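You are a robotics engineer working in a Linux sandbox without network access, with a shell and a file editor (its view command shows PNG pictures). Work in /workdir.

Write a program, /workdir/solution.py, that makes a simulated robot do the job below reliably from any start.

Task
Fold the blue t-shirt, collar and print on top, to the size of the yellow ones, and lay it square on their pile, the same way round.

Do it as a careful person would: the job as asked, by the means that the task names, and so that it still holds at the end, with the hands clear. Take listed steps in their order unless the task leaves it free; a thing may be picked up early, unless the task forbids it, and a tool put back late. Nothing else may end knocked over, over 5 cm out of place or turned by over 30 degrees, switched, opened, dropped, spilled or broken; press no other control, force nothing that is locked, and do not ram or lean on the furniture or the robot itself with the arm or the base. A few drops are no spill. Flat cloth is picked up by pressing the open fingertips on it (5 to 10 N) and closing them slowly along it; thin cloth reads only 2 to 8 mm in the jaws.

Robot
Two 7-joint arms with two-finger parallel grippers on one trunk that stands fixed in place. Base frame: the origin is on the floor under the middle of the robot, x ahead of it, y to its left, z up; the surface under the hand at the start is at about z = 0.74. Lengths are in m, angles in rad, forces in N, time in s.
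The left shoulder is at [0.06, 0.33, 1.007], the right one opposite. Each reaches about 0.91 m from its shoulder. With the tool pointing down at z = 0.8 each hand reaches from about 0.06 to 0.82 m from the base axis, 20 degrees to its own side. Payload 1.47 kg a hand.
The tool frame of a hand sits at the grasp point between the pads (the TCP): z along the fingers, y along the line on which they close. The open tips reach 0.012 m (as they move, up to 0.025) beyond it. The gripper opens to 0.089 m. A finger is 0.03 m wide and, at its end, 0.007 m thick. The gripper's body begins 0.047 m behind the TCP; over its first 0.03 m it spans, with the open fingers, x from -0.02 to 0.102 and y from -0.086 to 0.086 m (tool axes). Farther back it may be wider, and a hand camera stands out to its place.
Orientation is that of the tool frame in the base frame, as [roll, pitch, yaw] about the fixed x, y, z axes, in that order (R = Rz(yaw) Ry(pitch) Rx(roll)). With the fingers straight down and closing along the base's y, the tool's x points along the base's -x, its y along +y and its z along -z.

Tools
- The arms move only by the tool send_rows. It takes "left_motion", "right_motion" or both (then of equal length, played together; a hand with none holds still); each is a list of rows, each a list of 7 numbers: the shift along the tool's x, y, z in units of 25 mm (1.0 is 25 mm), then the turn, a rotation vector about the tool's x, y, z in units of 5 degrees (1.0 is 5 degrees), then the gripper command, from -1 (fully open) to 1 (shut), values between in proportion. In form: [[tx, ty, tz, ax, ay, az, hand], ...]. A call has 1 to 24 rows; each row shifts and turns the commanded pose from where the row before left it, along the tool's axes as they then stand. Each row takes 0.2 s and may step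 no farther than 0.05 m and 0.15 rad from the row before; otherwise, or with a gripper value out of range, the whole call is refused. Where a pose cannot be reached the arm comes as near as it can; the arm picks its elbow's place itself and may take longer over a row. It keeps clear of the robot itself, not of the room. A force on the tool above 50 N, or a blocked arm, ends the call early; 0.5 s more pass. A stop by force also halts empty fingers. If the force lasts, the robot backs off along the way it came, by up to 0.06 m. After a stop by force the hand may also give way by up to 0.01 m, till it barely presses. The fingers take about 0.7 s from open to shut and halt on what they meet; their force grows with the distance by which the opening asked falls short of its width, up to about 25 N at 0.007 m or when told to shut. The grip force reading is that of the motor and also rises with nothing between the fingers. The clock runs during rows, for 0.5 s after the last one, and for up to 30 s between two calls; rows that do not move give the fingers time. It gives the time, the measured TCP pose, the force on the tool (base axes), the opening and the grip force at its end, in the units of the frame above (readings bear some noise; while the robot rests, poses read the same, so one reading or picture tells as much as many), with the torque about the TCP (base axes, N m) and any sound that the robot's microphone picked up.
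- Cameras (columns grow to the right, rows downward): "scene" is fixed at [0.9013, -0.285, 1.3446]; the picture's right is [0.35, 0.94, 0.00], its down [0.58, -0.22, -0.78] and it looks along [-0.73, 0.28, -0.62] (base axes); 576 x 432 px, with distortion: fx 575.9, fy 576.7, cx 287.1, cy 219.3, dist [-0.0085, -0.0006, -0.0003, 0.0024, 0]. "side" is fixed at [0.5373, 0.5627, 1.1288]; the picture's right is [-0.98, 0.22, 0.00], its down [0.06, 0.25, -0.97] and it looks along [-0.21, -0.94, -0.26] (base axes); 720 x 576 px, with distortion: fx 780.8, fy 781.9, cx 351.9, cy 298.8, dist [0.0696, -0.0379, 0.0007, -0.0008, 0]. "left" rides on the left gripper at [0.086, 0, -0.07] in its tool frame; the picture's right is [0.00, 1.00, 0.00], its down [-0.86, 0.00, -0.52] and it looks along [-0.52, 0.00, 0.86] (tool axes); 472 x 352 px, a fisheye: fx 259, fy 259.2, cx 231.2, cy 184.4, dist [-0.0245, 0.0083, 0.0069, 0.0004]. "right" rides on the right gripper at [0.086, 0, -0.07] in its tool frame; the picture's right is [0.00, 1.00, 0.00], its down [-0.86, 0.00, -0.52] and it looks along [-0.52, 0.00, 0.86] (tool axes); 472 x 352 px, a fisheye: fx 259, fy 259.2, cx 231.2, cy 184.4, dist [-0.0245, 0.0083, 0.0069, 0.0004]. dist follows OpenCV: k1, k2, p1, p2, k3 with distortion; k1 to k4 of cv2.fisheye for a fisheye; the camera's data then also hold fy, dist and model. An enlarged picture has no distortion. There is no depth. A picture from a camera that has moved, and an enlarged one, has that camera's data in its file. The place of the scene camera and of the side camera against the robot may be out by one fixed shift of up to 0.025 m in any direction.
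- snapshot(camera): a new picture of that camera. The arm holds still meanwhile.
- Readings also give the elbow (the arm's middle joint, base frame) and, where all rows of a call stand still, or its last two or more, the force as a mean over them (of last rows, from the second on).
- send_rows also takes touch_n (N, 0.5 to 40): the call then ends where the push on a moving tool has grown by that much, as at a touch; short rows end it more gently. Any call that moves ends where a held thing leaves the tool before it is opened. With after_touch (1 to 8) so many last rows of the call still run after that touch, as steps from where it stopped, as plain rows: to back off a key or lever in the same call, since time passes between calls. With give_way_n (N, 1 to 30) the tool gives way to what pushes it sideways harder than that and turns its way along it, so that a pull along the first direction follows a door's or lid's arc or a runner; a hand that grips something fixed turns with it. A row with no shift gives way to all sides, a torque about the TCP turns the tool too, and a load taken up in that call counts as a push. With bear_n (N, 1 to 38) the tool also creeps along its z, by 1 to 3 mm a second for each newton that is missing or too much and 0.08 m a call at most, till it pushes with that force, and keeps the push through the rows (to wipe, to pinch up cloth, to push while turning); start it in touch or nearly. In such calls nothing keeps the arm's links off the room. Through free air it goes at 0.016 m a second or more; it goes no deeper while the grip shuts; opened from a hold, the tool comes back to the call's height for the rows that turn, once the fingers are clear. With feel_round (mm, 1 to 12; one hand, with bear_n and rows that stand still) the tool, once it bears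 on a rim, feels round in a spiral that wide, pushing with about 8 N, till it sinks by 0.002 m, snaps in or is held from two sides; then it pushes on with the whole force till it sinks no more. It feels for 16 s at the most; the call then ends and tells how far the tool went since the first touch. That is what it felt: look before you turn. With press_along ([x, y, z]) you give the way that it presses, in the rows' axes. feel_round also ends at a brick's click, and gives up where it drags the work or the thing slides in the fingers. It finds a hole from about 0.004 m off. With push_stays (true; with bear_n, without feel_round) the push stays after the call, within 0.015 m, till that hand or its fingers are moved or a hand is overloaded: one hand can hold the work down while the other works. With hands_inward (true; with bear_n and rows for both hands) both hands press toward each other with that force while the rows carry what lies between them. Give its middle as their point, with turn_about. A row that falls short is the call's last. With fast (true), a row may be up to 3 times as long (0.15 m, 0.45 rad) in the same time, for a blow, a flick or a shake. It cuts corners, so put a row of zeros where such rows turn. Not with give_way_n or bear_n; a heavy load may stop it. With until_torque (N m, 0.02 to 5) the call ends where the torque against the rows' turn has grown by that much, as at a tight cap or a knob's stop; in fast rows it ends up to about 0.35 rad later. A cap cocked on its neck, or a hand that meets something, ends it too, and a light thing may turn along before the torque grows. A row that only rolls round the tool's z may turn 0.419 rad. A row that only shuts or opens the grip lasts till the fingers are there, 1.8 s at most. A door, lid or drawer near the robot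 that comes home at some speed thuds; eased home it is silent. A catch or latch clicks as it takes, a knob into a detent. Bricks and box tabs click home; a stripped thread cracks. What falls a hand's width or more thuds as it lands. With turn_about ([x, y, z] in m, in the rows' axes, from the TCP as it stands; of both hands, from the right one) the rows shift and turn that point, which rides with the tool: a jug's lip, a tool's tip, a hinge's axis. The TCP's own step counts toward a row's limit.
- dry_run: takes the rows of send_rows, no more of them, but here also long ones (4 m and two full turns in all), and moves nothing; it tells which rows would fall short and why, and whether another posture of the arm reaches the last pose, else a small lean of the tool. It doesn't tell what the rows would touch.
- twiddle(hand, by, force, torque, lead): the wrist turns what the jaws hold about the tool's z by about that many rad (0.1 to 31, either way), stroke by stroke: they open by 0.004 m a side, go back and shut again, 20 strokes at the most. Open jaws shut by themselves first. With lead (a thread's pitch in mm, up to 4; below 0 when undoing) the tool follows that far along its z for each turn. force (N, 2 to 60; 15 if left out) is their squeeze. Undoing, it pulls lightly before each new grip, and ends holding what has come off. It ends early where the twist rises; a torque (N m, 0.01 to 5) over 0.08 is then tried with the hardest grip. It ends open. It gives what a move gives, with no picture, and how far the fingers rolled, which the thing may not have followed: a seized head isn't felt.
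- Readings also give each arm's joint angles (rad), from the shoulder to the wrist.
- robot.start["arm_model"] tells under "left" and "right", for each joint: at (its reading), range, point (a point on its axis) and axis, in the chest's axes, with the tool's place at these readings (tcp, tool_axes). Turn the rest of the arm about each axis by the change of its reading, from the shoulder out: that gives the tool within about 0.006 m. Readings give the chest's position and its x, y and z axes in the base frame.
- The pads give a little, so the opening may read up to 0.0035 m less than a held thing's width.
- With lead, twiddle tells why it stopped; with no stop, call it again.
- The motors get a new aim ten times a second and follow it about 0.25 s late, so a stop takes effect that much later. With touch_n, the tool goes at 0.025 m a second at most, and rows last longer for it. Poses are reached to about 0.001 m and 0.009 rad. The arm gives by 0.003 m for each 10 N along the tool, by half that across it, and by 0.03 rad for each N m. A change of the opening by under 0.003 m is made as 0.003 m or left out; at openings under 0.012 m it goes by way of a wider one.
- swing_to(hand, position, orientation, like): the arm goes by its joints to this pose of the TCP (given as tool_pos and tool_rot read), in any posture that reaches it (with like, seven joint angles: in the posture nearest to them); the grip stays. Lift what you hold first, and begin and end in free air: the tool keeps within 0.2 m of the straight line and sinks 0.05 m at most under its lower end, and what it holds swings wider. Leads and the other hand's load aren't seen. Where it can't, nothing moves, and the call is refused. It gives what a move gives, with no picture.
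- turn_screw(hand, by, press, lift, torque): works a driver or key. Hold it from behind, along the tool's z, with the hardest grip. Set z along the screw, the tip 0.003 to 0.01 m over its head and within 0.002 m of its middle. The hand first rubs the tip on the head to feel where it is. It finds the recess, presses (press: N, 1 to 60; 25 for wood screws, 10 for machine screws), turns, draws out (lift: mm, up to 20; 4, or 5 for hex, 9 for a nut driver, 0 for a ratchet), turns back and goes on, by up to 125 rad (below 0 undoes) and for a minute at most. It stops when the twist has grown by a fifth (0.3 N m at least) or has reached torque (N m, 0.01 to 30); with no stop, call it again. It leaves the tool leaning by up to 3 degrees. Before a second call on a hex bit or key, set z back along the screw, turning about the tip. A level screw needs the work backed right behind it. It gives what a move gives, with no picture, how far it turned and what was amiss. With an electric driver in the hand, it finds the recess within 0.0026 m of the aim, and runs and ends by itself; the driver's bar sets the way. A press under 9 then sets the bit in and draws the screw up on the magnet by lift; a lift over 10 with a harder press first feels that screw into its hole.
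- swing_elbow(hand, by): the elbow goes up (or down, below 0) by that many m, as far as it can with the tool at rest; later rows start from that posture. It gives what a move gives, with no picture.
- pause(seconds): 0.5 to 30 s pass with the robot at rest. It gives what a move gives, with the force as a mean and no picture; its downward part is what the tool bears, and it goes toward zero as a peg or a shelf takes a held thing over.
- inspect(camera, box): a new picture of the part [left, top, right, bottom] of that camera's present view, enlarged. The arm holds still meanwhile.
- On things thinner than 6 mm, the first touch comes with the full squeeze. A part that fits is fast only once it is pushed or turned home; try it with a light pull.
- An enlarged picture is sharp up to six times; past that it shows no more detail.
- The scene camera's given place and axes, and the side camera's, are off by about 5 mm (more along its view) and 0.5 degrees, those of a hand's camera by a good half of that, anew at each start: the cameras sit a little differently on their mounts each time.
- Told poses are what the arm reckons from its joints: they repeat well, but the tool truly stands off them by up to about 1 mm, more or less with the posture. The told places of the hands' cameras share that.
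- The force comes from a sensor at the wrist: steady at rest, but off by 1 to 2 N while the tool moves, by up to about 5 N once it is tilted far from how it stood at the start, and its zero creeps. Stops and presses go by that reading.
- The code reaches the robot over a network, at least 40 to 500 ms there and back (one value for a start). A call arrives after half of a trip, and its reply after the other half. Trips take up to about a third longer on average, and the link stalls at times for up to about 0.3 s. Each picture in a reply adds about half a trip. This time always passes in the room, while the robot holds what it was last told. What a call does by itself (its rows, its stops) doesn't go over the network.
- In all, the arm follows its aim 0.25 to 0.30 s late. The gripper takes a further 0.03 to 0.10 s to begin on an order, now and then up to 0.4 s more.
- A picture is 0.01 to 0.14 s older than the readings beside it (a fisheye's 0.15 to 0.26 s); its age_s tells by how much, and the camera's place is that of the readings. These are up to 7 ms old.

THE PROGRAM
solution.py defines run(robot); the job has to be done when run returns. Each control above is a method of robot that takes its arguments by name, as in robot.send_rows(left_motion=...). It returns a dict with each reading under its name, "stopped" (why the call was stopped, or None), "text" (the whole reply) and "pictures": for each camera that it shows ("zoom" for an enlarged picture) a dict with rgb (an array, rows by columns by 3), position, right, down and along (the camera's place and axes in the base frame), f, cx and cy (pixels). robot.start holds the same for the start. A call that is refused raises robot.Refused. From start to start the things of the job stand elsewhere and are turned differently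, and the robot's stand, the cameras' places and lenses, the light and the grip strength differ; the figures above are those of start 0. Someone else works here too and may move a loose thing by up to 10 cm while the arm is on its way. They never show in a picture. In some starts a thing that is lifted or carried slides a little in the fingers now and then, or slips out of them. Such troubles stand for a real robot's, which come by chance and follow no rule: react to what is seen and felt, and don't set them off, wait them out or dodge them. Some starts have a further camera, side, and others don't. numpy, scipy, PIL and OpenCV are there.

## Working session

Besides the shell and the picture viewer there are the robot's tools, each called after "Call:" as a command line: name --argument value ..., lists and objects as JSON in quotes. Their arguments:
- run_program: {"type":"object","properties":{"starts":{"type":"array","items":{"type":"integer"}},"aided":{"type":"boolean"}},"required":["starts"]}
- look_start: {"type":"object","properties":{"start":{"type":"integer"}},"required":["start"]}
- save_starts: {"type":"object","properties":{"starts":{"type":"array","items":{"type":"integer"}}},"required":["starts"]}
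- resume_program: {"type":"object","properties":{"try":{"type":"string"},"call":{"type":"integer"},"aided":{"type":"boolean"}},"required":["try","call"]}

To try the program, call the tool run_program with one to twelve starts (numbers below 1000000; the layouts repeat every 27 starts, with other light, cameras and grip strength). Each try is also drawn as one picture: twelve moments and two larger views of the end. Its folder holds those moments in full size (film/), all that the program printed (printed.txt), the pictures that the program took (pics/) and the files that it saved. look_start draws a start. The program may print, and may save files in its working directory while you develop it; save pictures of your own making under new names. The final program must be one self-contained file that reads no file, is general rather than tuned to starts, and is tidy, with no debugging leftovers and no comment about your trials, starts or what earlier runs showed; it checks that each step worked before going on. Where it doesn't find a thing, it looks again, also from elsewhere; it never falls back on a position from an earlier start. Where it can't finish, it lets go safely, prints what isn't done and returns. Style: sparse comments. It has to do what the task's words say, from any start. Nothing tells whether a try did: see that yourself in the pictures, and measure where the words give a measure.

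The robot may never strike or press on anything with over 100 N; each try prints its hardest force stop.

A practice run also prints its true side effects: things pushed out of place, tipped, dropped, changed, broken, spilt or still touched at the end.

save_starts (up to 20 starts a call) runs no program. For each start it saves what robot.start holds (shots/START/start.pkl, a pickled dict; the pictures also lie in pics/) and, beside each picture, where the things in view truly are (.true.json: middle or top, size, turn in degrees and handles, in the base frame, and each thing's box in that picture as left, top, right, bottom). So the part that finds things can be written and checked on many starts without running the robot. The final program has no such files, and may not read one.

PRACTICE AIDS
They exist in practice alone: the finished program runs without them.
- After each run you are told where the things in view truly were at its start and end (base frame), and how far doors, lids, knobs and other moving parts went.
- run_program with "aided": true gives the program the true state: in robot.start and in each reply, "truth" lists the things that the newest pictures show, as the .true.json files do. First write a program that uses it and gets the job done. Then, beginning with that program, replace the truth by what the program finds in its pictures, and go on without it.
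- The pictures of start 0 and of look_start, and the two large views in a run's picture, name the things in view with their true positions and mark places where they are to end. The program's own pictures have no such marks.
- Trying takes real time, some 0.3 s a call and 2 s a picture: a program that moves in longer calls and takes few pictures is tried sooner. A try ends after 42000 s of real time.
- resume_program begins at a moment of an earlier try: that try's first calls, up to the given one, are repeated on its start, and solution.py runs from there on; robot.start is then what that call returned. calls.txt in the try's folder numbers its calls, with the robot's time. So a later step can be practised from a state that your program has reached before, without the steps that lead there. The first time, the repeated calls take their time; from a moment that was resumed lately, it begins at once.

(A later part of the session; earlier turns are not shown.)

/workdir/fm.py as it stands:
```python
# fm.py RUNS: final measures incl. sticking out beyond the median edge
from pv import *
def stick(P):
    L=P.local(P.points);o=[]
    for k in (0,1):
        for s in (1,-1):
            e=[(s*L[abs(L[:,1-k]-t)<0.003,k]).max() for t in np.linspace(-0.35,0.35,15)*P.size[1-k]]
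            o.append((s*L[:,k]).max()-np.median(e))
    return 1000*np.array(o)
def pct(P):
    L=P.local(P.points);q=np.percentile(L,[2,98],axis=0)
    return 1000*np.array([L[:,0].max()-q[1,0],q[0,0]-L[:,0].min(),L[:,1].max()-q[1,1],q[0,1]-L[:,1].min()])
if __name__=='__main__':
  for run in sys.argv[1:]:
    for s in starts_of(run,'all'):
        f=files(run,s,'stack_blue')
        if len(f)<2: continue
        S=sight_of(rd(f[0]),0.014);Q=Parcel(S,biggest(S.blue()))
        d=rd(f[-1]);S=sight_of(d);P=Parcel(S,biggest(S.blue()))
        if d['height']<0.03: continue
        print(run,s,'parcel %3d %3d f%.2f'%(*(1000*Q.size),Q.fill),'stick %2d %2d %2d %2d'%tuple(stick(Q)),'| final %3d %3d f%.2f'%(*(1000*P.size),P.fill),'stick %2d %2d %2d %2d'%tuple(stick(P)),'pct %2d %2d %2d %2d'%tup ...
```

```bash
cd /workdir && cat src/see.py; cat t34.py; cat build.sh final.sh src/var.py src/dev.py
```

```text
# ---------------------------------------------------------------- pictures

def project(cam, points):
    """Pixels of a hand camera's fisheye picture, and which of the points it can show."""
    d = np.asarray(points, float) - cam['position']
    x, y, z = (d @ np.asarray(cam[k]) for k in ('right', 'down', 'along'))
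    r = np.hypot(x, y) + 1e-12
    t = np.minimum(np.arctan2(r, z), 1.3)
    scale = t * np.polyval([*cam['dist'][3::-1], 1.0], t * t) / r
    uv = np.stack([cam['cx'] + cam['f'] * x * scale, cam['cy'] + cam['fy'] * y * scale], -1)
    return uv.astype(np.float32), ((uv >= 1) & (uv < np.array(cam['rgb'].shape[1::-1]) - 2)).all(-1)


def hand_cover(cam, pose):
    """Pixels of a hand camera's picture that its own fingers and palm may hide."""
    position, axes = pose.frame()
    y = pose.width / 2
    cover = np.zeros(cam['rgb'].shape[:2], np.uint8)
    boxes = [((-0.03, 0.03), (-0.09, 0.09), (-0.069, -0.055))]
    for s in (-1, 1):
        boxes.append(((-0.02, 0.02), (s * (y - 0.004), s * (y + 0.018)), (-0.04, 0.030 - 0.15 * pose.width)))
        boxes.append(((-0.02, 0.02), (s * (y - 0.004), s * (y + 0.045)), (-0.06, -0.012)))
    for box in boxes:
        corners = np.stack(np.meshgrid(*box), -1).reshape(-1, 3) @ axes.T + position
        cv2.fillConvexPoly(cover, cv2.convexHull(project(cam, corners)[0].astype(np.int32)), 255)
    return cover


def places(mask):
    return MAP_LOW + CELL * np.argwhere(mask)


def sample(image, xy, order=1):
    index = np.moveaxis((np.asarray(xy) - MAP_LOW) / CELL, -1, 0)
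    return ndimage.map_coordinates(np.asarray(image, np.float32), index, order=order, mode='nearest')


def depth_in(mask):
    """How far each cell lies inside the mask's outline; below zero outside."""
    inner, outer = (cv2.distanceTransform(m.astype(np.uint8), cv2.DIST_L2, 5) for m in (mask, ~mask))
    return CELL * np.where(mask, inner - 0.5, 0.5 - outer).clip(-500, 500)


def biggest(mask):
    labels, count = ndimage.label(ndimage.binary_opening(mask))
    if not count:
        return labels > 0
    return ndimage.binary_fill_holes(labels == 1 + np.argmax(np.bincount(labels.ravel())[1:]))


def area(mask):
    return mask.sum() * CELL ** 2


def polygon(corners):
    index = np.round((corners - MAP_LOW)[:, ::-1] / CELL).astype(np.int32)
    return cv2.fillPoly(np.zeros(MAP_SHAPE, np.uint8), [index], 1) > 0


def hull_of(mask):
    hull = np.zeros(mask.shape, np.uint8)
    if mask.any():
        cv2.fillConvexPoly(hull, cv2.convexHull(cv2.findNonZero(mask.astype(np.uint8))), 1)
    return hull > 0


class Sight:
    """A hand camera's picture, laid out as a map of the level plane at some height over the table."""

    def __init__(self, cam, pose, height):
        self.cam, self.pose, self.height = cam, pose, height
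        cells = MAP_LOW + CELL * np.moveaxis(np.indices(MAP_SHAPE), 0, -1)
        uv, inside = project(cam, np.dstack([cells, np.full(MAP_SHAPE, TABLE_Z + height)]))
        self.seen = inside & (cv2.remap(hand_cover(cam, pose), uv, None, cv2.INTER_NEAREST) == 0)
        self.rgb = cv2.remap(cam['rgb'], uv, None, cv2.INTER_LINEAR).astype(np.float32)

    def on_level(self, height):
        return Sight(self.cam, self.pose, height)

    def shares(self, blur=1):
        rgb = cv2.blur(self.rgb, (blur, blur))
        return np.moveaxis(rgb / (rgb.sum(-1, keepdims=True) + 12), -1, 0)

    def blue(self):
        r, g, b = self.shares()
        return (b - r > 0.12) & (g > r) & self.seen

    def yellow(self):
        r, g, b = self.shares(2)
        warm = (r - b > 0.075) & (g > b) & self.seen
        strength = (g - b) / (g + 1e-3)
        return warm & (strength > np.percentile(strength[warm], 35) + 0.17) if warm.any() else warm

    def table(self):
        r, g, b = self.shares(5)
        warm = (r - b > 0.075) & (g > b) & self.seen
        if warm.any():
            warm &= r - b > 0.6 * np.median((r - b)[warm])
        return biggest(ndimage.binary_opening(warm | self.blue(), iterations=4))

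    def print_on(self, mask):
        """The white print on that piece of cloth."""
        inner = ndimage.binary_erosion(mask, iterations=3)
        if not inner.any():
            return inner
        colour = 1 - self.rgb.min(-1) / (self.rgb.max(-1) + 1)
        bright = self.rgb.sum(-1) > np.median(self.rgb[inner].sum(-1))
        return inner & bright & (colour < 0.6 * np.median(colour[inner]))

    def shows_whole(self, mask):
        return mask.any() and not (ndimage.binary_dilation(mask, iterations=3) & ~self.seen).any()


# ---------------------------------------------------------------- shapes

class Frame:
    """A place on the table with a direction u; v points to its left."""

    def __init__(self, origin, angle):
        self.origin, self.angle = np.asarray(origin, float), float(angle)
        self.u = heading(angle)
        self.v = perp(self.u)

    def place(self, points):
        return self.origin + np.asarray(points) @ [self.u, self.v]

    def local(self, points):
        return (np.asarray(points) - self.origin) @ np.transpose([self.u, self.v])


def line_through(corners, step=0.004):
    return np.vstack([np.linspace(p, q, max(2, int(dist(p, q) / step))) for p, q in zip(corners, corners[1:])])


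def both_sides(half):
    return [(u, -v) for u, v in half[::-1]] + list(half)


def extreme(points, way, band=0.005):
    reach = points @ way
    middle = points[reach > reach.max() - band].mean(0)
    return middle + (reach.max() - middle @ way) * way


def fit_outline(depth, outline, guess, shift, turn, weight=None):
    """The frame near guess that lays the outline best on the edge of a mask, and the mean miss."""
    best, (u, v) = np.array([*guess.origin, guess.angle]), outline.T
    for scale in (1, 0.3, 0.1, 0.03):
        steps = np.linspace(-scale, scale, 11)
        tried = best + np.stack(np.meshgrid(steps * shift, steps * shift, steps[::2] * turn), -1).reshape(-1, 3)
        c, s = np.cos(tried[:, 2:]), np.sin(tried[:, 2:])
        points = tried[:, None, :2] + np.dstack([c * u - s * v, s * u + c * v])
        miss = np.minimum(np.abs(sample(depth, points)), 0.006 + 0.3 * scale * shift)
        counts = np.ones(miss.shape) if weight is None else sample(weight, points, 0)
        cost = ((miss * counts).sum(1) + 0.05) / (counts.sum(1) + 5)
        best = tried[np.argmin(cost)]
    return Frame(best[:2], best[2]), float(cost.min())


class Parcel(Frame):
    """A folded shirt: its middle, with u toward the collar, its size, and how well it fills that rectangle."""

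    def __init__(self, sight, mask):
        white = sight.print_on(mask)
        points, self.print, self.motif = places(mask), places(white), places(biggest(white))
        middle, _, angle = cv2.minAreaRect(points.astype(np.float32))
        upward = np.array(middle) - self.print.mean(0) if len(self.print) else heading(0.0)
        angle = angle_of(upward) + wrap(np.radians(angle) - angle_of(upward), np.pi / 2)
        super().__init__(middle, angle)
        self.points = points
        self.size = np.ptp(self.local(points), axis=0) + CELL
        self.fill = len(points) * CELL ** 2 / self.size.prod()
        self.face_up = len(self.print) * CELL ** 2 > 0.001

    def corners(self):
        return self.place(self.size / 2 * [[1, 1], [1, -1], [-1, -1], [-1, 1]])

    def collar_end(self):
        """How far the collar reaches from the middle once it lies uncurled."""
        uncurled = self.local(self.motif.mean(0))[0] + MOTIF if len(self.motif) else 0.0
        return np.clip(uncurled, self.size[0] / 2, self.size[0] / 2 + 0.015)

    def off_middle(self):
        return abs(self.local(self.print.mean(0))[1])

    def is_like(self, size, slack, fill):
        return self.face_up and self.fill >= fill and np.abs(self.size - size).max() < slack and self.off_middle() < slack

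    def sticking_out(self):
        """How far any part reaches beyond the edge that it lies on."""
        local, reach = self.local(self.points).T, []
        for along, across in (local, local[::-1]):
            bands = [along[np.abs(across - t) < 0.003] for t in np.linspace(-0.35, 0.35, 15) * np.ptp(across)]
            reach += [(s * along).max() - np.median([(s * band).max() for band in bands]) for s in (-1, 1)]
        return max(reach)

    def lies_on(self, other, slack):
        local = other.local(self.points)
        edges = np.array([local.max(0), -local.min(0)]) + CELL / 2 - other.size / 2
        return np.abs(edges).max() < slack and abs(wrap(self.angle - other.angle)) < 0.13

    def follow(self, sight, mask):
        """Moves this parcel to where a partly hidden view shows it; tells whether it lay elsewhere."""
        known = ndimage.binary_erosion(sight.seen & ~sight.blue(), iterations=7)
        outline = line_through([*self.local(self.corners()), self.size / 2], 0.008) * 0.98
        depth = depth_in(hull_of(mask))
        near, wide = (fit_outline(depth, outline, self, *search, known) for search in ((0.01, 0.05), (0.11, 0.3)))
        if wide[1] > min(0.7 * near[1], 0.0045) or dist(wide[0].origin, self.origin) < 0.015:
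            return False
        Frame.__init__(self, wide[0].origin, self.angle + wrap(wide[0].angle - self.angle))
        return True


def corners_of(mask, rounding):
    return cv2.approxPolyDP(cv2.convexHull(places(mask).astype(np.float32)), rounding, True)[:, 0].astype(float)


def farthest_apart(points):
    gaps = np.linalg.norm(points[:, None] - points, axis=-1)
    return points[list(np.unravel_index(gaps.argmax(), gaps.shape))]


def pairs_of_ends(mask, room, lays):
    """Pairs to lay the shirt out by, best first. If it hung by its farthest ends, one gives way to the lowest corner."""
    corners = corners_of(mask, 0.0005)
    ends = farthest_apart(corners)
    sides = corners[[corners[:, 1].argmin(), corners[:, 1].argmax()]]
    pairs = [sides, ends] if area(mask) > 0.09 else [ends, sides]
    if lays and np.abs(room.local(ends)[:, 0]).max() < 0.06:
        lowest_corner = extreme(corners, -room.u, 0.001)
        ends = sorted(ends, key=lambda p: dist(p, lowest_corner), reverse=lays % 4 != 3)
        pairs = [(lowest_corner, end) for end in ends]
    return [sorted(pair, key=lambda p: -p[1]) for pair in pairs]


def inward(mask, point):
    points = places(mask)
    return unit(points[np.linalg.norm(points - point, axis=1) < 0.04].mean(0) - point)


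def lies_backward(sight, mask):
    """Whether the shirt lies open, face up, with its collar toward the robot."""
    white = sight.print_on(mask)
    return area(mask) > 0.09 and area(white) > 0.001 and places(white)[:, 0].mean() < places(mask)[:, 0].mean() - 0.02


def find_collar(mask, axis):
    """The frame of a spread or side-folded shirt: the middle of its collar end, with u toward the hem."""
    points = places(mask)
    top = Frame(extreme(points, -heading(axis), 0.02), axis)
    top, miss = fit_outline(depth_in(mask), line_through(both_sides(COLLAR), 0.002), top, 0.03, 0.25)
    for _ in range(2):
        shirt = Frame(top.origin, axis)
        u, v = shirt.local(points).T
        low, high = np.percentile(v[u > u.max() - 0.05], [0.5, 99.5])
        middle = (low + high) / 2
        if 0.66 * HEM < high - low < 0.88 * HEM:  # just one corner is turned in
            middle = high - HEM / 2 if middle > 0 else low + HEM / 2
        axis += np.arctan2(middle, u.max() - 0.025)
    return Frame(top.origin, axis), miss


def find_hem(mask):
    """The frame in the middle of a hem that faces the robot, with u toward the collar; or None."""
    depth, corners, found = depth_in(mask), corners_of(mask, 0.008), []
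    for p, q in permutations(corners, 2):
        hem, excess = Frame((p + q) / 2, angle_of(p - q) - np.pi / 2), dist(p, q) - HEM
        edge = sample(depth, line_through([p, q]))
        flanks = sample(depth, hem.place(both_sides([(0.06, HEM / 2), (0.12, HEM / 2)])))
        if -0.05 < excess < 0.025 and hem.u[0] > 0.55 and edge.min() > -0.02 and edge.max() < 0.022:
            if np.abs(flanks).max() < 0.035 or hem.u[0] < 0.82:  # it slants where the shirt hung by one of its corners
                found.append((abs(excess), hem))
    return min(found, key=lambda f: f[0])[1] if found and area(mask) > 0.07 else None


def near_edge(local, v):
    """Where the cloth begins on the line at v."""
    return local[np.argsort(np.abs(local[:, 1] - v))[:400], 0].min()


def next_flap(local, line):
    """Where to take hold of the next part of a shirt that lies beyond a fold line; hem corners come first."""
    hem = local[:, 0].max()
    for low, high in ((hem - 0.045, hem - 0.015), (0.0, 0.25)):
        for side in (-1, 1):
            point = extreme(local[(local[:, 0] > low) & (local[:, 0] < high)], np.array([0.0, side]))
            if side * point[1] > line + 0.05:
                return point
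    return None


def landing(flap, local, line):
    """Where to lay a flap down. An open sleeve goes toward the collar, a tucked one nearly straight across."""
    u, out, side = flap[0], abs(flap[1]), np.sign(flap[1])
    drawn_out = HEM / 2
    if u < 0.25 and out > 0.2:
        u = np.clip(0.106 + side * 0.006, u - 0.05, u)
        drawn_out = np.interp(out, [0.2, 0.205, 0.235], [0.201, 0.209, 0.219])
    elif u < 0.25 and out > 0.16:  # the blunter a tucked sleeve, the sooner it pulls the side along
        flank = np.mean([-near_edge(local[:, ::-1] * [-side, 1], t) for t in (0.03, 0.07, 0.12, 0.17, 0.22)])
        u, drawn_out = u - 0.01, np.clip(0.12 + 1.5 * (out - flank), out - 0.035, out + 0.01)
    return u, side * (2 * line - drawn_out)


def height_of_print(views):
    """How high the print on a pile lies, from two sights of it with their masks."""
    spots, drifts = [], []
    for sight, mask in views:
        blot, eye = biggest(sight.print_on(mask)), np.asarray(sight.cam['position'])
        if not blot.any():
            raise Trouble('the print on the pile was not found')
        spots.append(places(blot).mean(0))
        drifts.append((eye[:2] - spots[-1]) / (eye[2] - TABLE_Z - sight.height))
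    closing = drifts[1] - drifts[0]
    return views[0][0].height + float((spots[0] - spots[1]) @ closing / (closing @ closing))


def has_moved(mask, sight, xy):
    """Whether the cloth round xy no longer lies as in the mask."""
    spots = xy + np.stack(np.meshgrid(*[np.arange(-0.03, 0.031, 0.003)] * 2), -1).reshape(-1, 2)
    spots = spots[sample(sight.seen, spots, 0) > 0]
    was, now = sample(mask, spots, 0) > 0, sample(sight.blue(), spots, 0) > 0
    return (was & ~now).sum() > 0.7 * was.sum() + 5 or (now & ~was).sum() > 0.8 * (~was).sum() + 5
# the two-handed carry on real far-pile pictures: what stands in its way
from fs import *
from ms import true_pile
class J(Job):
    def __init__(s): pass
def case(run,s,k):
    d=view_of(glob.glob(f'runs/{run}_start{s}/pics/{k:03d}_*.png')[0],0.014);S=sight_of(d);P=Parcel(S,biggest(S.blue()))
    j=J();j.pile=true_pile(s);j.pile.size=np.array([.227,.187]);j.pile_height=0.042
    return j,P
CASES=[('042',451,129),('042',452,114),('038',424,131),('038',425,117),('042',453,119)]
def report(ways):
    parked = {h: Pose(HOME[h] + [0, 0.25 * SIDE[h], 0], SIDE[h] * np.pi, np.zeros(2), 0.0) for h in HANDS}
    path = plan(parked, {h: way[:1] for h, way in ways.items()})[0][-1:]
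    path,ends = plan(path[0], ways)
    for k in ends:
        p=path[k];r=p['right'];l=p['left']
        print('   R',r.tip.round(3),'lean',r.lean.round(2),'%.2f'%np.linalg.norm(r.lean),'span %+.0f'%(1000*(wrist_span('right',r.tip,r.lean)-WRIST_REACH)),'yaw %.2f'%r.yaw,'| L lean',l.lean.round(2),'gap %.3f'%gap_between(p))
    print('   worst span %+.0f gap %.3f'%(1000*max(wrist_span('right',p['right'].tip,p['right'].lean)-WRIST_REACH for p in path),min(map(gap_between,path))),feasible(ways))
if __name__=='__main__':
  for c in CASES:
    j,parcel=case(*c);local=parcel.local(parcel.points);low,high=np.percentile(local[local[:,0]<-0.06,1],[0.5,99.5])
    def edge(side,inset):
        v=(low+high)/2+side*max((high-low)/2-0.06,0.056);return parcel.place([near_edge(local,v)+inset,v])
    grips={h:Pose(edge(s,0.008),parcel.angle+s*np.radians(255),-0.24*s*parcel.v,0.05) for h,s in SIDE.items()}
    print(c,'fold width %.3f'%(high-low));report(j.onto_pile(parcel,grips))
cd /workdir; cat src/base.py src/see.py src/act.py src/job.py src/var.py src/dev.py > solution.py
cd /workdir; cat src/base.py src/see.py src/act.py src/job.py > solution.py

V = {'resume': 1, 'tries': 1}
VAR = {}


import time, pickle, traceback, sys
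_T = [time.time()]
_LOG = open('log.txt', 'w')
def say(*a):
    print(*a, file=_LOG, flush=True)
def shirt_of(r):
    t = [t for t in r.get('truth') or [] if 'blue' in t['name']]
    return t[0] if t else None
def step_name():
    f, names = sys._getframe(1), []
    while f:
        if f.f_code.co_name in STEPS: names.append(f.f_code.co_name)
        f = f.f_back
    return names[0] if names else '-'
STEPS = ('survey', 'measure_pile', 'lay_by_ends', 'lay_by_hem', 'fold_sides', 'fold_in_half', 'carry_over', 'stack', 'do', 'let_go', 'spread', 'lay_by_one_end', 'put_down')
class Logged:
    def __init__(self, robot):
        self.r, self.start, self.n = robot, robot.start, 0
        self.Refused = robot.Refused
        self.reply = None
    def __getattr__(self, name):
        def f(**kw):
            r = self.reply = getattr(self.r, name)(**kw)
            self.n += 1
            _T.append(time.time())
            g = lambda k, p='%.3f': ' '.join(p % v for v in np.atleast_1d(r[k]))
            if 'left_tool_pos' in r:
                extra = [l[:230] for l in r['text'].split('\n') if not l.startswith(('clock', 'left_', 'right_', 'chest', 'left joints', 'right joints'))]
                n = max([len(v) for k, v in kw.items() if k.endswith('_motion')] + [0])
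                side = lambda h: '%s w%.4f F%.0f q%s' % (g(h + '_tool_pos'), r[h + '_width'], np.linalg.norm(r[h + '_contact_force']), ','.join('%.1f' % r[h + '_joint angles'][k] for k in (0, 1, 6)))
                say('%3d %s %s[%d] t=%.1f real=%.0f L %s | R %s %s' % (self.n, step_name(), name[:5], n, r['clock'], _T[-1] - _T[-2], side('left'), side('right'), extra or ''))
            return r
        return f
PlainJob, PlainArms, plain_run = Job, Arms, run
class DevJob(Job):
    count = 0
    def keep(self, kind, sight, **more):
        self.count += 1
        d = dict(cam=sight.cam, tool=sight.pose.frame(), width=sight.pose.width, height=sight.height, truth=self.arms.robot.reply.get('truth'), call=self.arms.robot.n, **more)
        pickle.dump(d, open('p%02d_%s_%s.pkl' % (self.count, step_name(), kind), 'wb'))
    def picture(self, hand, height):
        s = PlainJob.picture(self, hand, height)
        if sys._getframe(1).f_code.co_name != 'look' or step_name() == 'survey':
            self.keep(hand, s)
        return s
    def find(self, colour, *a, **k):
        sight, mask = PlainJob.find(self, colour, *a, **k)
        if colour == 'yellow':
            self.keep(colour, sight, zoom=None)
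        return sight, mask
    def find_shirt(self, *a, **k):
        sight, mask = PlainJob.find_shirt(self, *a, **k)
        hand = min(HANDS, key=lambda h: dist(self.arms.pose(h).tip, sight.pose.tip))
        uv = project(sight.cam, np.c_[places(mask), np.full(mask.sum(), TABLE_Z + sight.height)])[0]
        box = [*np.maximum(uv.min(0) - 14, 0), *np.minimum(uv.max(0) + 14, [471, 351])]
        self.keep('blue', sight, zoom=self.arms.call('inspect', camera=hand, box=[int(k) for k in box])['pictures']['zoom'])
        say('FOUND blue', self.count, self.where['blue'].round(3), shirt_of(self.arms.robot.reply))
        if step_name() == 'stack':
            parcel = Parcel(sight, mask)
            laid = self.floor_at(parcel.origin, 0.0) > 0
            L = self.pile.local(parcel.points)
            say('CHECK', 'laid' if laid else 'table', (1000 * parcel.size).round(), 'fill %.2f' % parcel.fill, 'up', parcel.face_up, 'pile', (1000 * self.pile.size).round(),
                ('edges', (1000 * (np.array([L.max(0), -L.min(0)]) + CELL / 2 - self.pile.size / 2)).round().tolist(), 'angle %.1f' % np.degrees(wrap(parcel.angle - self.pile.angle))) if laid else '')
            if V.get('fault') == ('final' if laid else 'parcel'):
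                V['fault'] = None
                raise Trouble('forced')
        return sight, mask
    def fold_sides(self):
        r = PlainJob.fold_sides(self)
        if V.get('fault') == 'strip':
            V['fault'] = None
            raise Trouble('forced')
        return r
    def measure_pile(self, *a):
        PlainJob.measure_pile(self, *a)
        say('PILE', self.pile.origin.round(3), '%.1f' % np.degrees(self.pile.angle), self.pile.size.round(3), 'height %.4f' % self.pile_height)
    def room_for(self, *a):
        r = PlainJob.room_for(self, *a)
        say('ROOM', r.origin.round(3), '%.0f' % np.degrees(r.angle))
        return r
    def pinch(self, grips, *a, **k):
        ok = PlainJob.pinch(self, grips, *a, **k)
        say('PINCH', step_name(), ok, {h[0]: (g.tip.round(3).tolist(), round(float(np.degrees(g.yaw))), level_grip(h, g).lean.round(2).tolist(), self.arms.opening(h)) for h, g in grips.items()}, 'gap %.3f' % gap_between(self.arms.poses()))
        return ok
    def pile_moved(self, sight):
        r = PlainJob.pile_moved(self, sight)
        if r: say('PILE MOVED', self.pile.origin.round(3), '%.1f' % np.degrees(self.pile.angle))
        return r
    attempt = -1
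    def do(self):
        self.attempt += 1
        say('ATTEMPT', self.attempt)
        if self.attempt >= V.get('tries', 4) or self.arms.clock() > V.get('until', 800): raise RuntimeError('enough')
        try:
            if V.get('resume') and self.attempt == 0:
                travel(self.arms, {})
                self.survey()
                p = places(self.find_shirt()[1])
                self.room, self.heaped = Frame(p.mean(0), angle_of(extreme(p, heading(0.1), 0.06) - p.mean(0))), False
                say('ROOM [] 0\nROOM [] %.0f' % np.degrees(self.room.angle))
                self.fold_in_half()
                return self.stack()
            PlainJob.do(self)
        except Exception:
            say(traceback.format_exc())
            raise
class DevArms(Arms):
    def move(self, ways, *a, **k):
        fault, caller = V.get('fault'), sys._getframe(1).f_code.co_name
        if isinstance(fault, tuple) and caller == fault[0] and any(map(self.holds, ways)):
            V['seen'] = V.get('seen', 0) + 1
            if V['seen'] == fault[1]:
                V['fault'] = None
                part = {h: w[:fault[2]] for h, w in ways.items()}
                PlainArms.move(self, part, *a, **k)
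                self.jaws(fault[3], [0.04] * 4)
                self.jaws(fault[3], [0.0] * 2)
                raise Trouble('forced slip')
        return PlainArms.move(self, ways, *a, **k)
PILES = [(.468,.174,-16),(.61,.265,10),(.508,.323,-14),(.552,.112,2),(.558,.152,2),(.476,.31,2),(.428,.229,-24),(.61,.046,-16),(.496,.293,18),(.639,.275,-17),(.558,.194,-19),(.371,.033,1),(.453,.194,-21),(.509,.165,2),(.494,.244,16),(.423,-.033,11),(.568,.178,10),(.518,.192,21),(.527,.181,-14),(.36,.548,9),(.632,.395,-10),(.56,.383,-11),(.548,.327,4),(.496,.275,26),(.467,.254,2),(.625,.233,-23),(.644,.185,-28)]
def run(robot):
    global Job, Arms
    if VAR: V.update(VAR.get(tuple(round(float(x), 4) for x in robot.start['pictures']['scene']['position']), {}))
    say('VAR', V)
    Job, Arms = DevJob, DevArms
    try:
        plain_run(Logged(robot))
    except Exception:
        say(traceback.format_exc()); print(traceback.format_exc()[-60:])
    for cam in ('scene', 'side'):
        if cam in robot.start.get('pictures', {}):
            robot.snapshot(camera=cam)
```

```bash
cd /workdir && python3 t34.py; cat fin.py; cat fs.py | head -60; python3 fin.py 042
```

```text
('042', 451, 129) fold width 0.178
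   R [ 0.528 -0.045  0.78 ] lean [-0.03  0.24] 0.24 span -189 yaw -4.34 | L lean [ 0.03 -0.24] gap 0.048
   R [ 0.577 -0.04   0.89 ] lean [-0.05  0.46] 0.46 span -142 yaw -4.34 | L lean [ 0.05 -0.46] gap 0.095
   R [ 0.647 -0.032  1.053] lean [-0.06  0.52] 0.52 span -26 yaw -4.34 | L lean [ 0.06 -0.52] gap 0.096
   R [0.502 0.492 1.048] lean [0.39 1.39] 1.45 span +14 yaw -4.29 | L lean [ 0.08 -0.51] gap 0.102
   R [0.499 0.491 1.013] lean [0.38 1.37] 1.42 span +11 yaw -4.29 | L lean [ 0.08 -0.51] gap 0.102
   R [0.465 0.496 0.993] lean [0.33 1.34] 1.38 span +0 yaw -4.29 | L lean [ 0.08 -0.51] gap 0.102
   R [0.301 0.48  0.822] lean [0.03 0.58] 0.58 span -2 yaw -4.29 | L lean [ 0.05 -0.32] gap 0.095
   R [0.272 0.475 0.793] lean [0.03 0.5 ] 0.50 span -1 yaw -4.29 | L lean [ 0.04 -0.24] gap 0.085
   worst span +14 gap 0.048 False
('042', 452, 114) fold width 0.186
   R [ 0.646 -0.051  0.78 ] lean [0.   0.24] 0.24 span -89 yaw -4.45 | L lean [ 0.   -0.24] gap 0.048
   R [ 0.696 -0.051  0.89 ] lean [0.   0.46] 0.46 span -47 yaw -4.45 | L lean [ 0.   -0.46] gap 0.095
   R [ 0.766 -0.051  1.045] lean [0.21 0.6 ] 0.64 span -1 yaw -4.45 | L lean [ 0.21 -0.6 ] gap 0.097
   R [0.748 0.294 1.04 ] lean [0.83 1.18] 1.45 span +8 yaw -4.63 | L lean [ 0.31 -0.47] gap 0.100
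   R [0.745 0.294 1.005] lean [0.81 1.17] 1.42 span +6 yaw -4.63 | L lean [ 0.23 -0.48] gap 0.100
   R [0.717 0.314 0.985] lean [0.75 1.16] 1.38 span +0 yaw -4.63 | L lean [ 0.16 -0.48] gap 0.100
   R [0.561 0.347 0.822] lean [0.2  0.52] 0.56 span -0 yaw -4.63 | L lean [-0.06 -0.32] gap 0.094
   R [0.531 0.352 0.793] lean [0.2  0.46] 0.50 span -4 yaw -4.63 | L lean [-0.04 -0.24] gap 0.084
   worst span +8 gap 0.048 False
('038', 424, 131) fold width 0.174
   R [ 0.51  -0.033  0.78 ] lean [-0.    0.24] 0.24 span -206 yaw -4.45 | L lean [ 0.   -0.24] gap 0.048
   R [ 0.56  -0.033  0.89 ] lean [-0.    0.46] 0.46 span -169 yaw -4.45 | L lean [ 0.   -0.46] gap 0.095
   R [ 0.63  -0.033  1.045] lean [-0.    0.52] 0.52 span -59 yaw -4.45 | L lean [ 0.   -0.52] gap 0.096
   R [0.499 0.488 1.04 ] lean [0.39 1.39] 1.45 span +8 yaw -4.29 | L lean [ 0.08 -0.51] gap 0.101
   R [0.496 0.488 1.005] lean [0.37 1.35] 1.40 span +6 yaw -4.29 | L lean [ 0.08 -0.51] gap 0.101
   R [0.463 0.497 0.985] lean [0.32 1.35] 1.38 span +0 yaw -4.29 | L lean [ 0.08 -0.51] gap 0.101
   R [0.306 0.478 0.822] lean [0.03 0.58] 0.58 span -3 yaw -4.29 | L lean [ 0.05 -0.32] gap 0.094
   R [0.276 0.473 0.793] lean [0.03 0.5 ] 0.50 span -2 yaw -4.29 | L lean [ 0.04 -0.24] gap 0.085
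   worst span +8 gap 0.048 False
('038', 425, 117) fold width 0.157
   R [ 0.658 -0.045  0.78 ] lean [-0.03  0.24] 0.24 span -69 yaw -4.34 | L lean [ 0.03 -0.24] gap 0.048
   R [ 0.708 -0.039  0.89 ] lean [-0.05  0.46] 0.46 span -19 yaw -4.34 | L lean [ 0.05 -0.46] gap 0.095
   R [ 0.777 -0.032  1.049] lean [0.27 0.65] 0.70 span -4 yaw -4.34 | L lean [ 0.22 -0.58] gap 0.098
   R [0.746 0.293 1.044] lean [0.83 1.18] 1.45 span +7 yaw -4.63 | L lean [ 0.31 -0.47] gap 0.100
   R [0.743 0.293 1.009] lean [0.81 1.17] 1.42 span +4 yaw -4.63 | L lean [ 0.26 -0.48] gap 0.100
   R [0.717 0.314 0.989] lean [0.75 1.16] 1.38 span +0 yaw -4.63 | L lean [ 0.16 -0.48] gap 0.100
   R [0.556 0.346 0.822] lean [0.2  0.52] 0.56 span -3 yaw -4.63 | L lean [-0.06 -0.32] gap 0.094
   R [0.526 0.352 0.793] lean [0.18 0.44] 0.48 span -2 yaw -4.63 | L lean [-0.04 -0.24] gap 0.081
   worst span +7 gap 0.048 False
('042', 453, 119) fold width 0.166
   R [ 0.56  -0.049  0.78 ] lean [0.   0.24] 0.24 span -168 yaw -4.45 | L lean [ 0.   -0.24] gap 0.048
   R [ 0.61  -0.049  0.89 ] lean [0.   0.46] 0.46 span -127 yaw -4.45 | L lean [ 0.   -0.46] gap 0.095
   R [ 0.68  -0.049  1.034] lean [0.   0.52] 0.52 span -23 yaw -4.45 | L lean [ 0.   -0.52] gap 0.096
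   R [0.685 0.293 1.029] lean [0.45 0.86] 0.98 span -4 yaw -4.64 | L lean [ 0.1  -0.49] gap 0.099
   R [0.682 0.294 0.994] lean [0.42 0.83] 0.93 span -4 yaw -4.64 | L lean [ 0.02 -0.5 ] gap 0.099
   R [0.641 0.302 0.974] lean [0.29 0.71] 0.77 span -1 yaw -4.64 | L lean [-0.1  -0.51] gap 0.098
   R [0.492 0.331 0.822] lean [0.08 0.34] 0.35 span -5 yaw -4.64 | L lean [-0.06 -0.32] gap 0.075
   R [0.462 0.337 0.793] lean [0.07 0.28] 0.29 span -6 yaw -4.64 | L lean [-0.05 -0.24] gap 0.054
   worst span -1 gap 0.048 True
# fin.py RUN: measures the last hand-camera picture of final (non-dev) runs against the true pile
from pv import *
from ms import true_pile
from fm import stick
run=sys.argv[1];ims=[]
for s in starts_of(run,sys.argv[2] if len(sys.argv)>2 else 'all'):
    f=sorted(glob.glob(f'runs/{run}_start{s}/pics/*_left.png')+glob.glob(f'runs/{run}_start{s}/pics/*_right.png'),key=lambda p:int(os.path.basename(p).split('_')[0]))[-1]
    c=load(f);R=np.array([-0.857*c['down']-0.515*c['along'],c['right'],-0.515*c['down']+0.857*c['along']]).T
    d=dict(cam=c,tool=(c['position']-R@[0.086,0,-0.07],R),width=FULL,height=0.05)
    S=sight_of(d);P=Parcel(S,biggest(S.blue()));T=true_pile(s);L=T.local(P.points)
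    print(s,os.path.basename(f),'size %3d x %3d fill %.2f angle %3d'%(*(1000*P.size),P.fill,np.degrees(wrap(P.angle-T.angle))),'stick %2d %2d %2d %2d'%tuple(stick(P)),
      'edges far%3d near%3d left%3d right%3d'%tuple(1000*np.array([L[:,0].max()-.1135,-L[:,0].min()-.1135,L[:,1].max()-.0935,-L[:,1].min()-.0935])),'print off %d'%(1000*P.local(P.motif.mean(0))[1]))
    im=ortho(d,T,0.15,0.13);cv2.rectangle(im,(130-94,150-114),(130+94,150+114),(0,0,255),1);ims.append(label(im,s))
cv2.imwrite('v/a.png',tile(ims,6))
# fs.py RUN starts: the top views of the shirt in a final (non-dev) run, one row per start
from pv import *
def view_of(f,h=0.006):
    c=load(f);R=np.array([-0.857*c['down']-0.515*c['along'],c['right'],-0.515*c['down']+0.857*c['along']]).T
    return dict(cam=c,tool=(c['position']-R@[0.086,0,-0.07],R),width=FULL,height=h)
def tops(run,s):
    fs=sorted(glob.glob(f'runs/{run}_start{s}/pics/*_left.png')+glob.glob(f'runs/{run}_start{s}/pics/*_right.png'),key=lambda p:int(os.path.basename(p).split('_')[0]))
    out=[]
    for f in fs:
        d=view_of(f)
        if d['cam']['position'][2]<1.2 or int(os.path.basename(f).split('_')[0])==0: continue
        S=sight_of(d);m=biggest(S.blue())
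        if area(m)>0.02 and S.shows_whole(m):
            p=places(m);c=(p.min(0)+p.max(0))/2
            if dist(c-[0.05,0],d['tool'][0][:2])<0.11: out.append((f,d,c))
    return out
if __name__=='__main__':
    run=sys.argv[1];ims=[];N=int(sys.argv[3]) if len(sys.argv)>3 else 6
    for s in map(int,sys.argv[2].split(',')):
        for f,d,c in tops(run,s)[-N:]:
            ims.append(label(ortho(d,Frame(c,0),0.25,0.15 if N<6 else 0.16),'%d %s'%(s,os.path.basename(f)[:3])))
    cv2.imwrite('v/b.png',tile(ims,N))
436 132_right.png size 221 x 180 fill 0.90 angle  -2 stick  6  0  2  2 edges far -2 near -4 left -3 right -2 print off 1
439 138_right.png size 229 x 186 fill 0.88 angle   4 stick  4  2  2  5 edges far  9 near -6 left -1 right -1 print off 5
444 136_right.png size 227 x 185 fill 0.89 angle   0 stick  7  1  1  5 edges far  9 near-10 left  1 right -4 print off 10
445 133_right.png size 223 x 203 fill 0.91 angle   0 stick  5  1  2  2 edges far -3 near  0 left  7 right  6 print off -4
446 132_right.png size 224 x 203 fill 0.91 angle  -4 stick  4  2  1  2 edges far  3 near -6 left  4 right 15 print off 5
447 130_right.png size 230 x 195 fill 0.89 angle   1 stick  8  1  5  1 edges far  2 near -2 left  8 right  0 print off 7
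448 132_right.png size 227 x 190 fill 0.90 angle   6 stick  3  2  2  2 edges far  4 near -3 left 11 right  0 print off -10
451 146_left.png size 232 x 183 fill 0.89 angle  -7 stick  6  2  5  2 edges far 14 near -2 left -6 right 10 print off -8
452 130_left.png size 231 x 175 fill 0.87 angle   7 stick  4  7  3  3 edges far 10 near -9 left  1 right -8 print off 0
453 137_left.png size 222 x 197 fill 0.86 angle   3 stick  9  1  1  3 edges far -4 near -5 left  1 right 11 print off 9
456 136_right.png size 225 x 181 fill 0.87 angle   0 stick 11  1  3  1 edges far  8 near-11 left -5 right -1 print off -5
457 137_left.png size 229 x 199 fill 0.89 angle  -1 stick  6  1  5  3 edges far  4 near -3 left  3 right  6 print off 10
```

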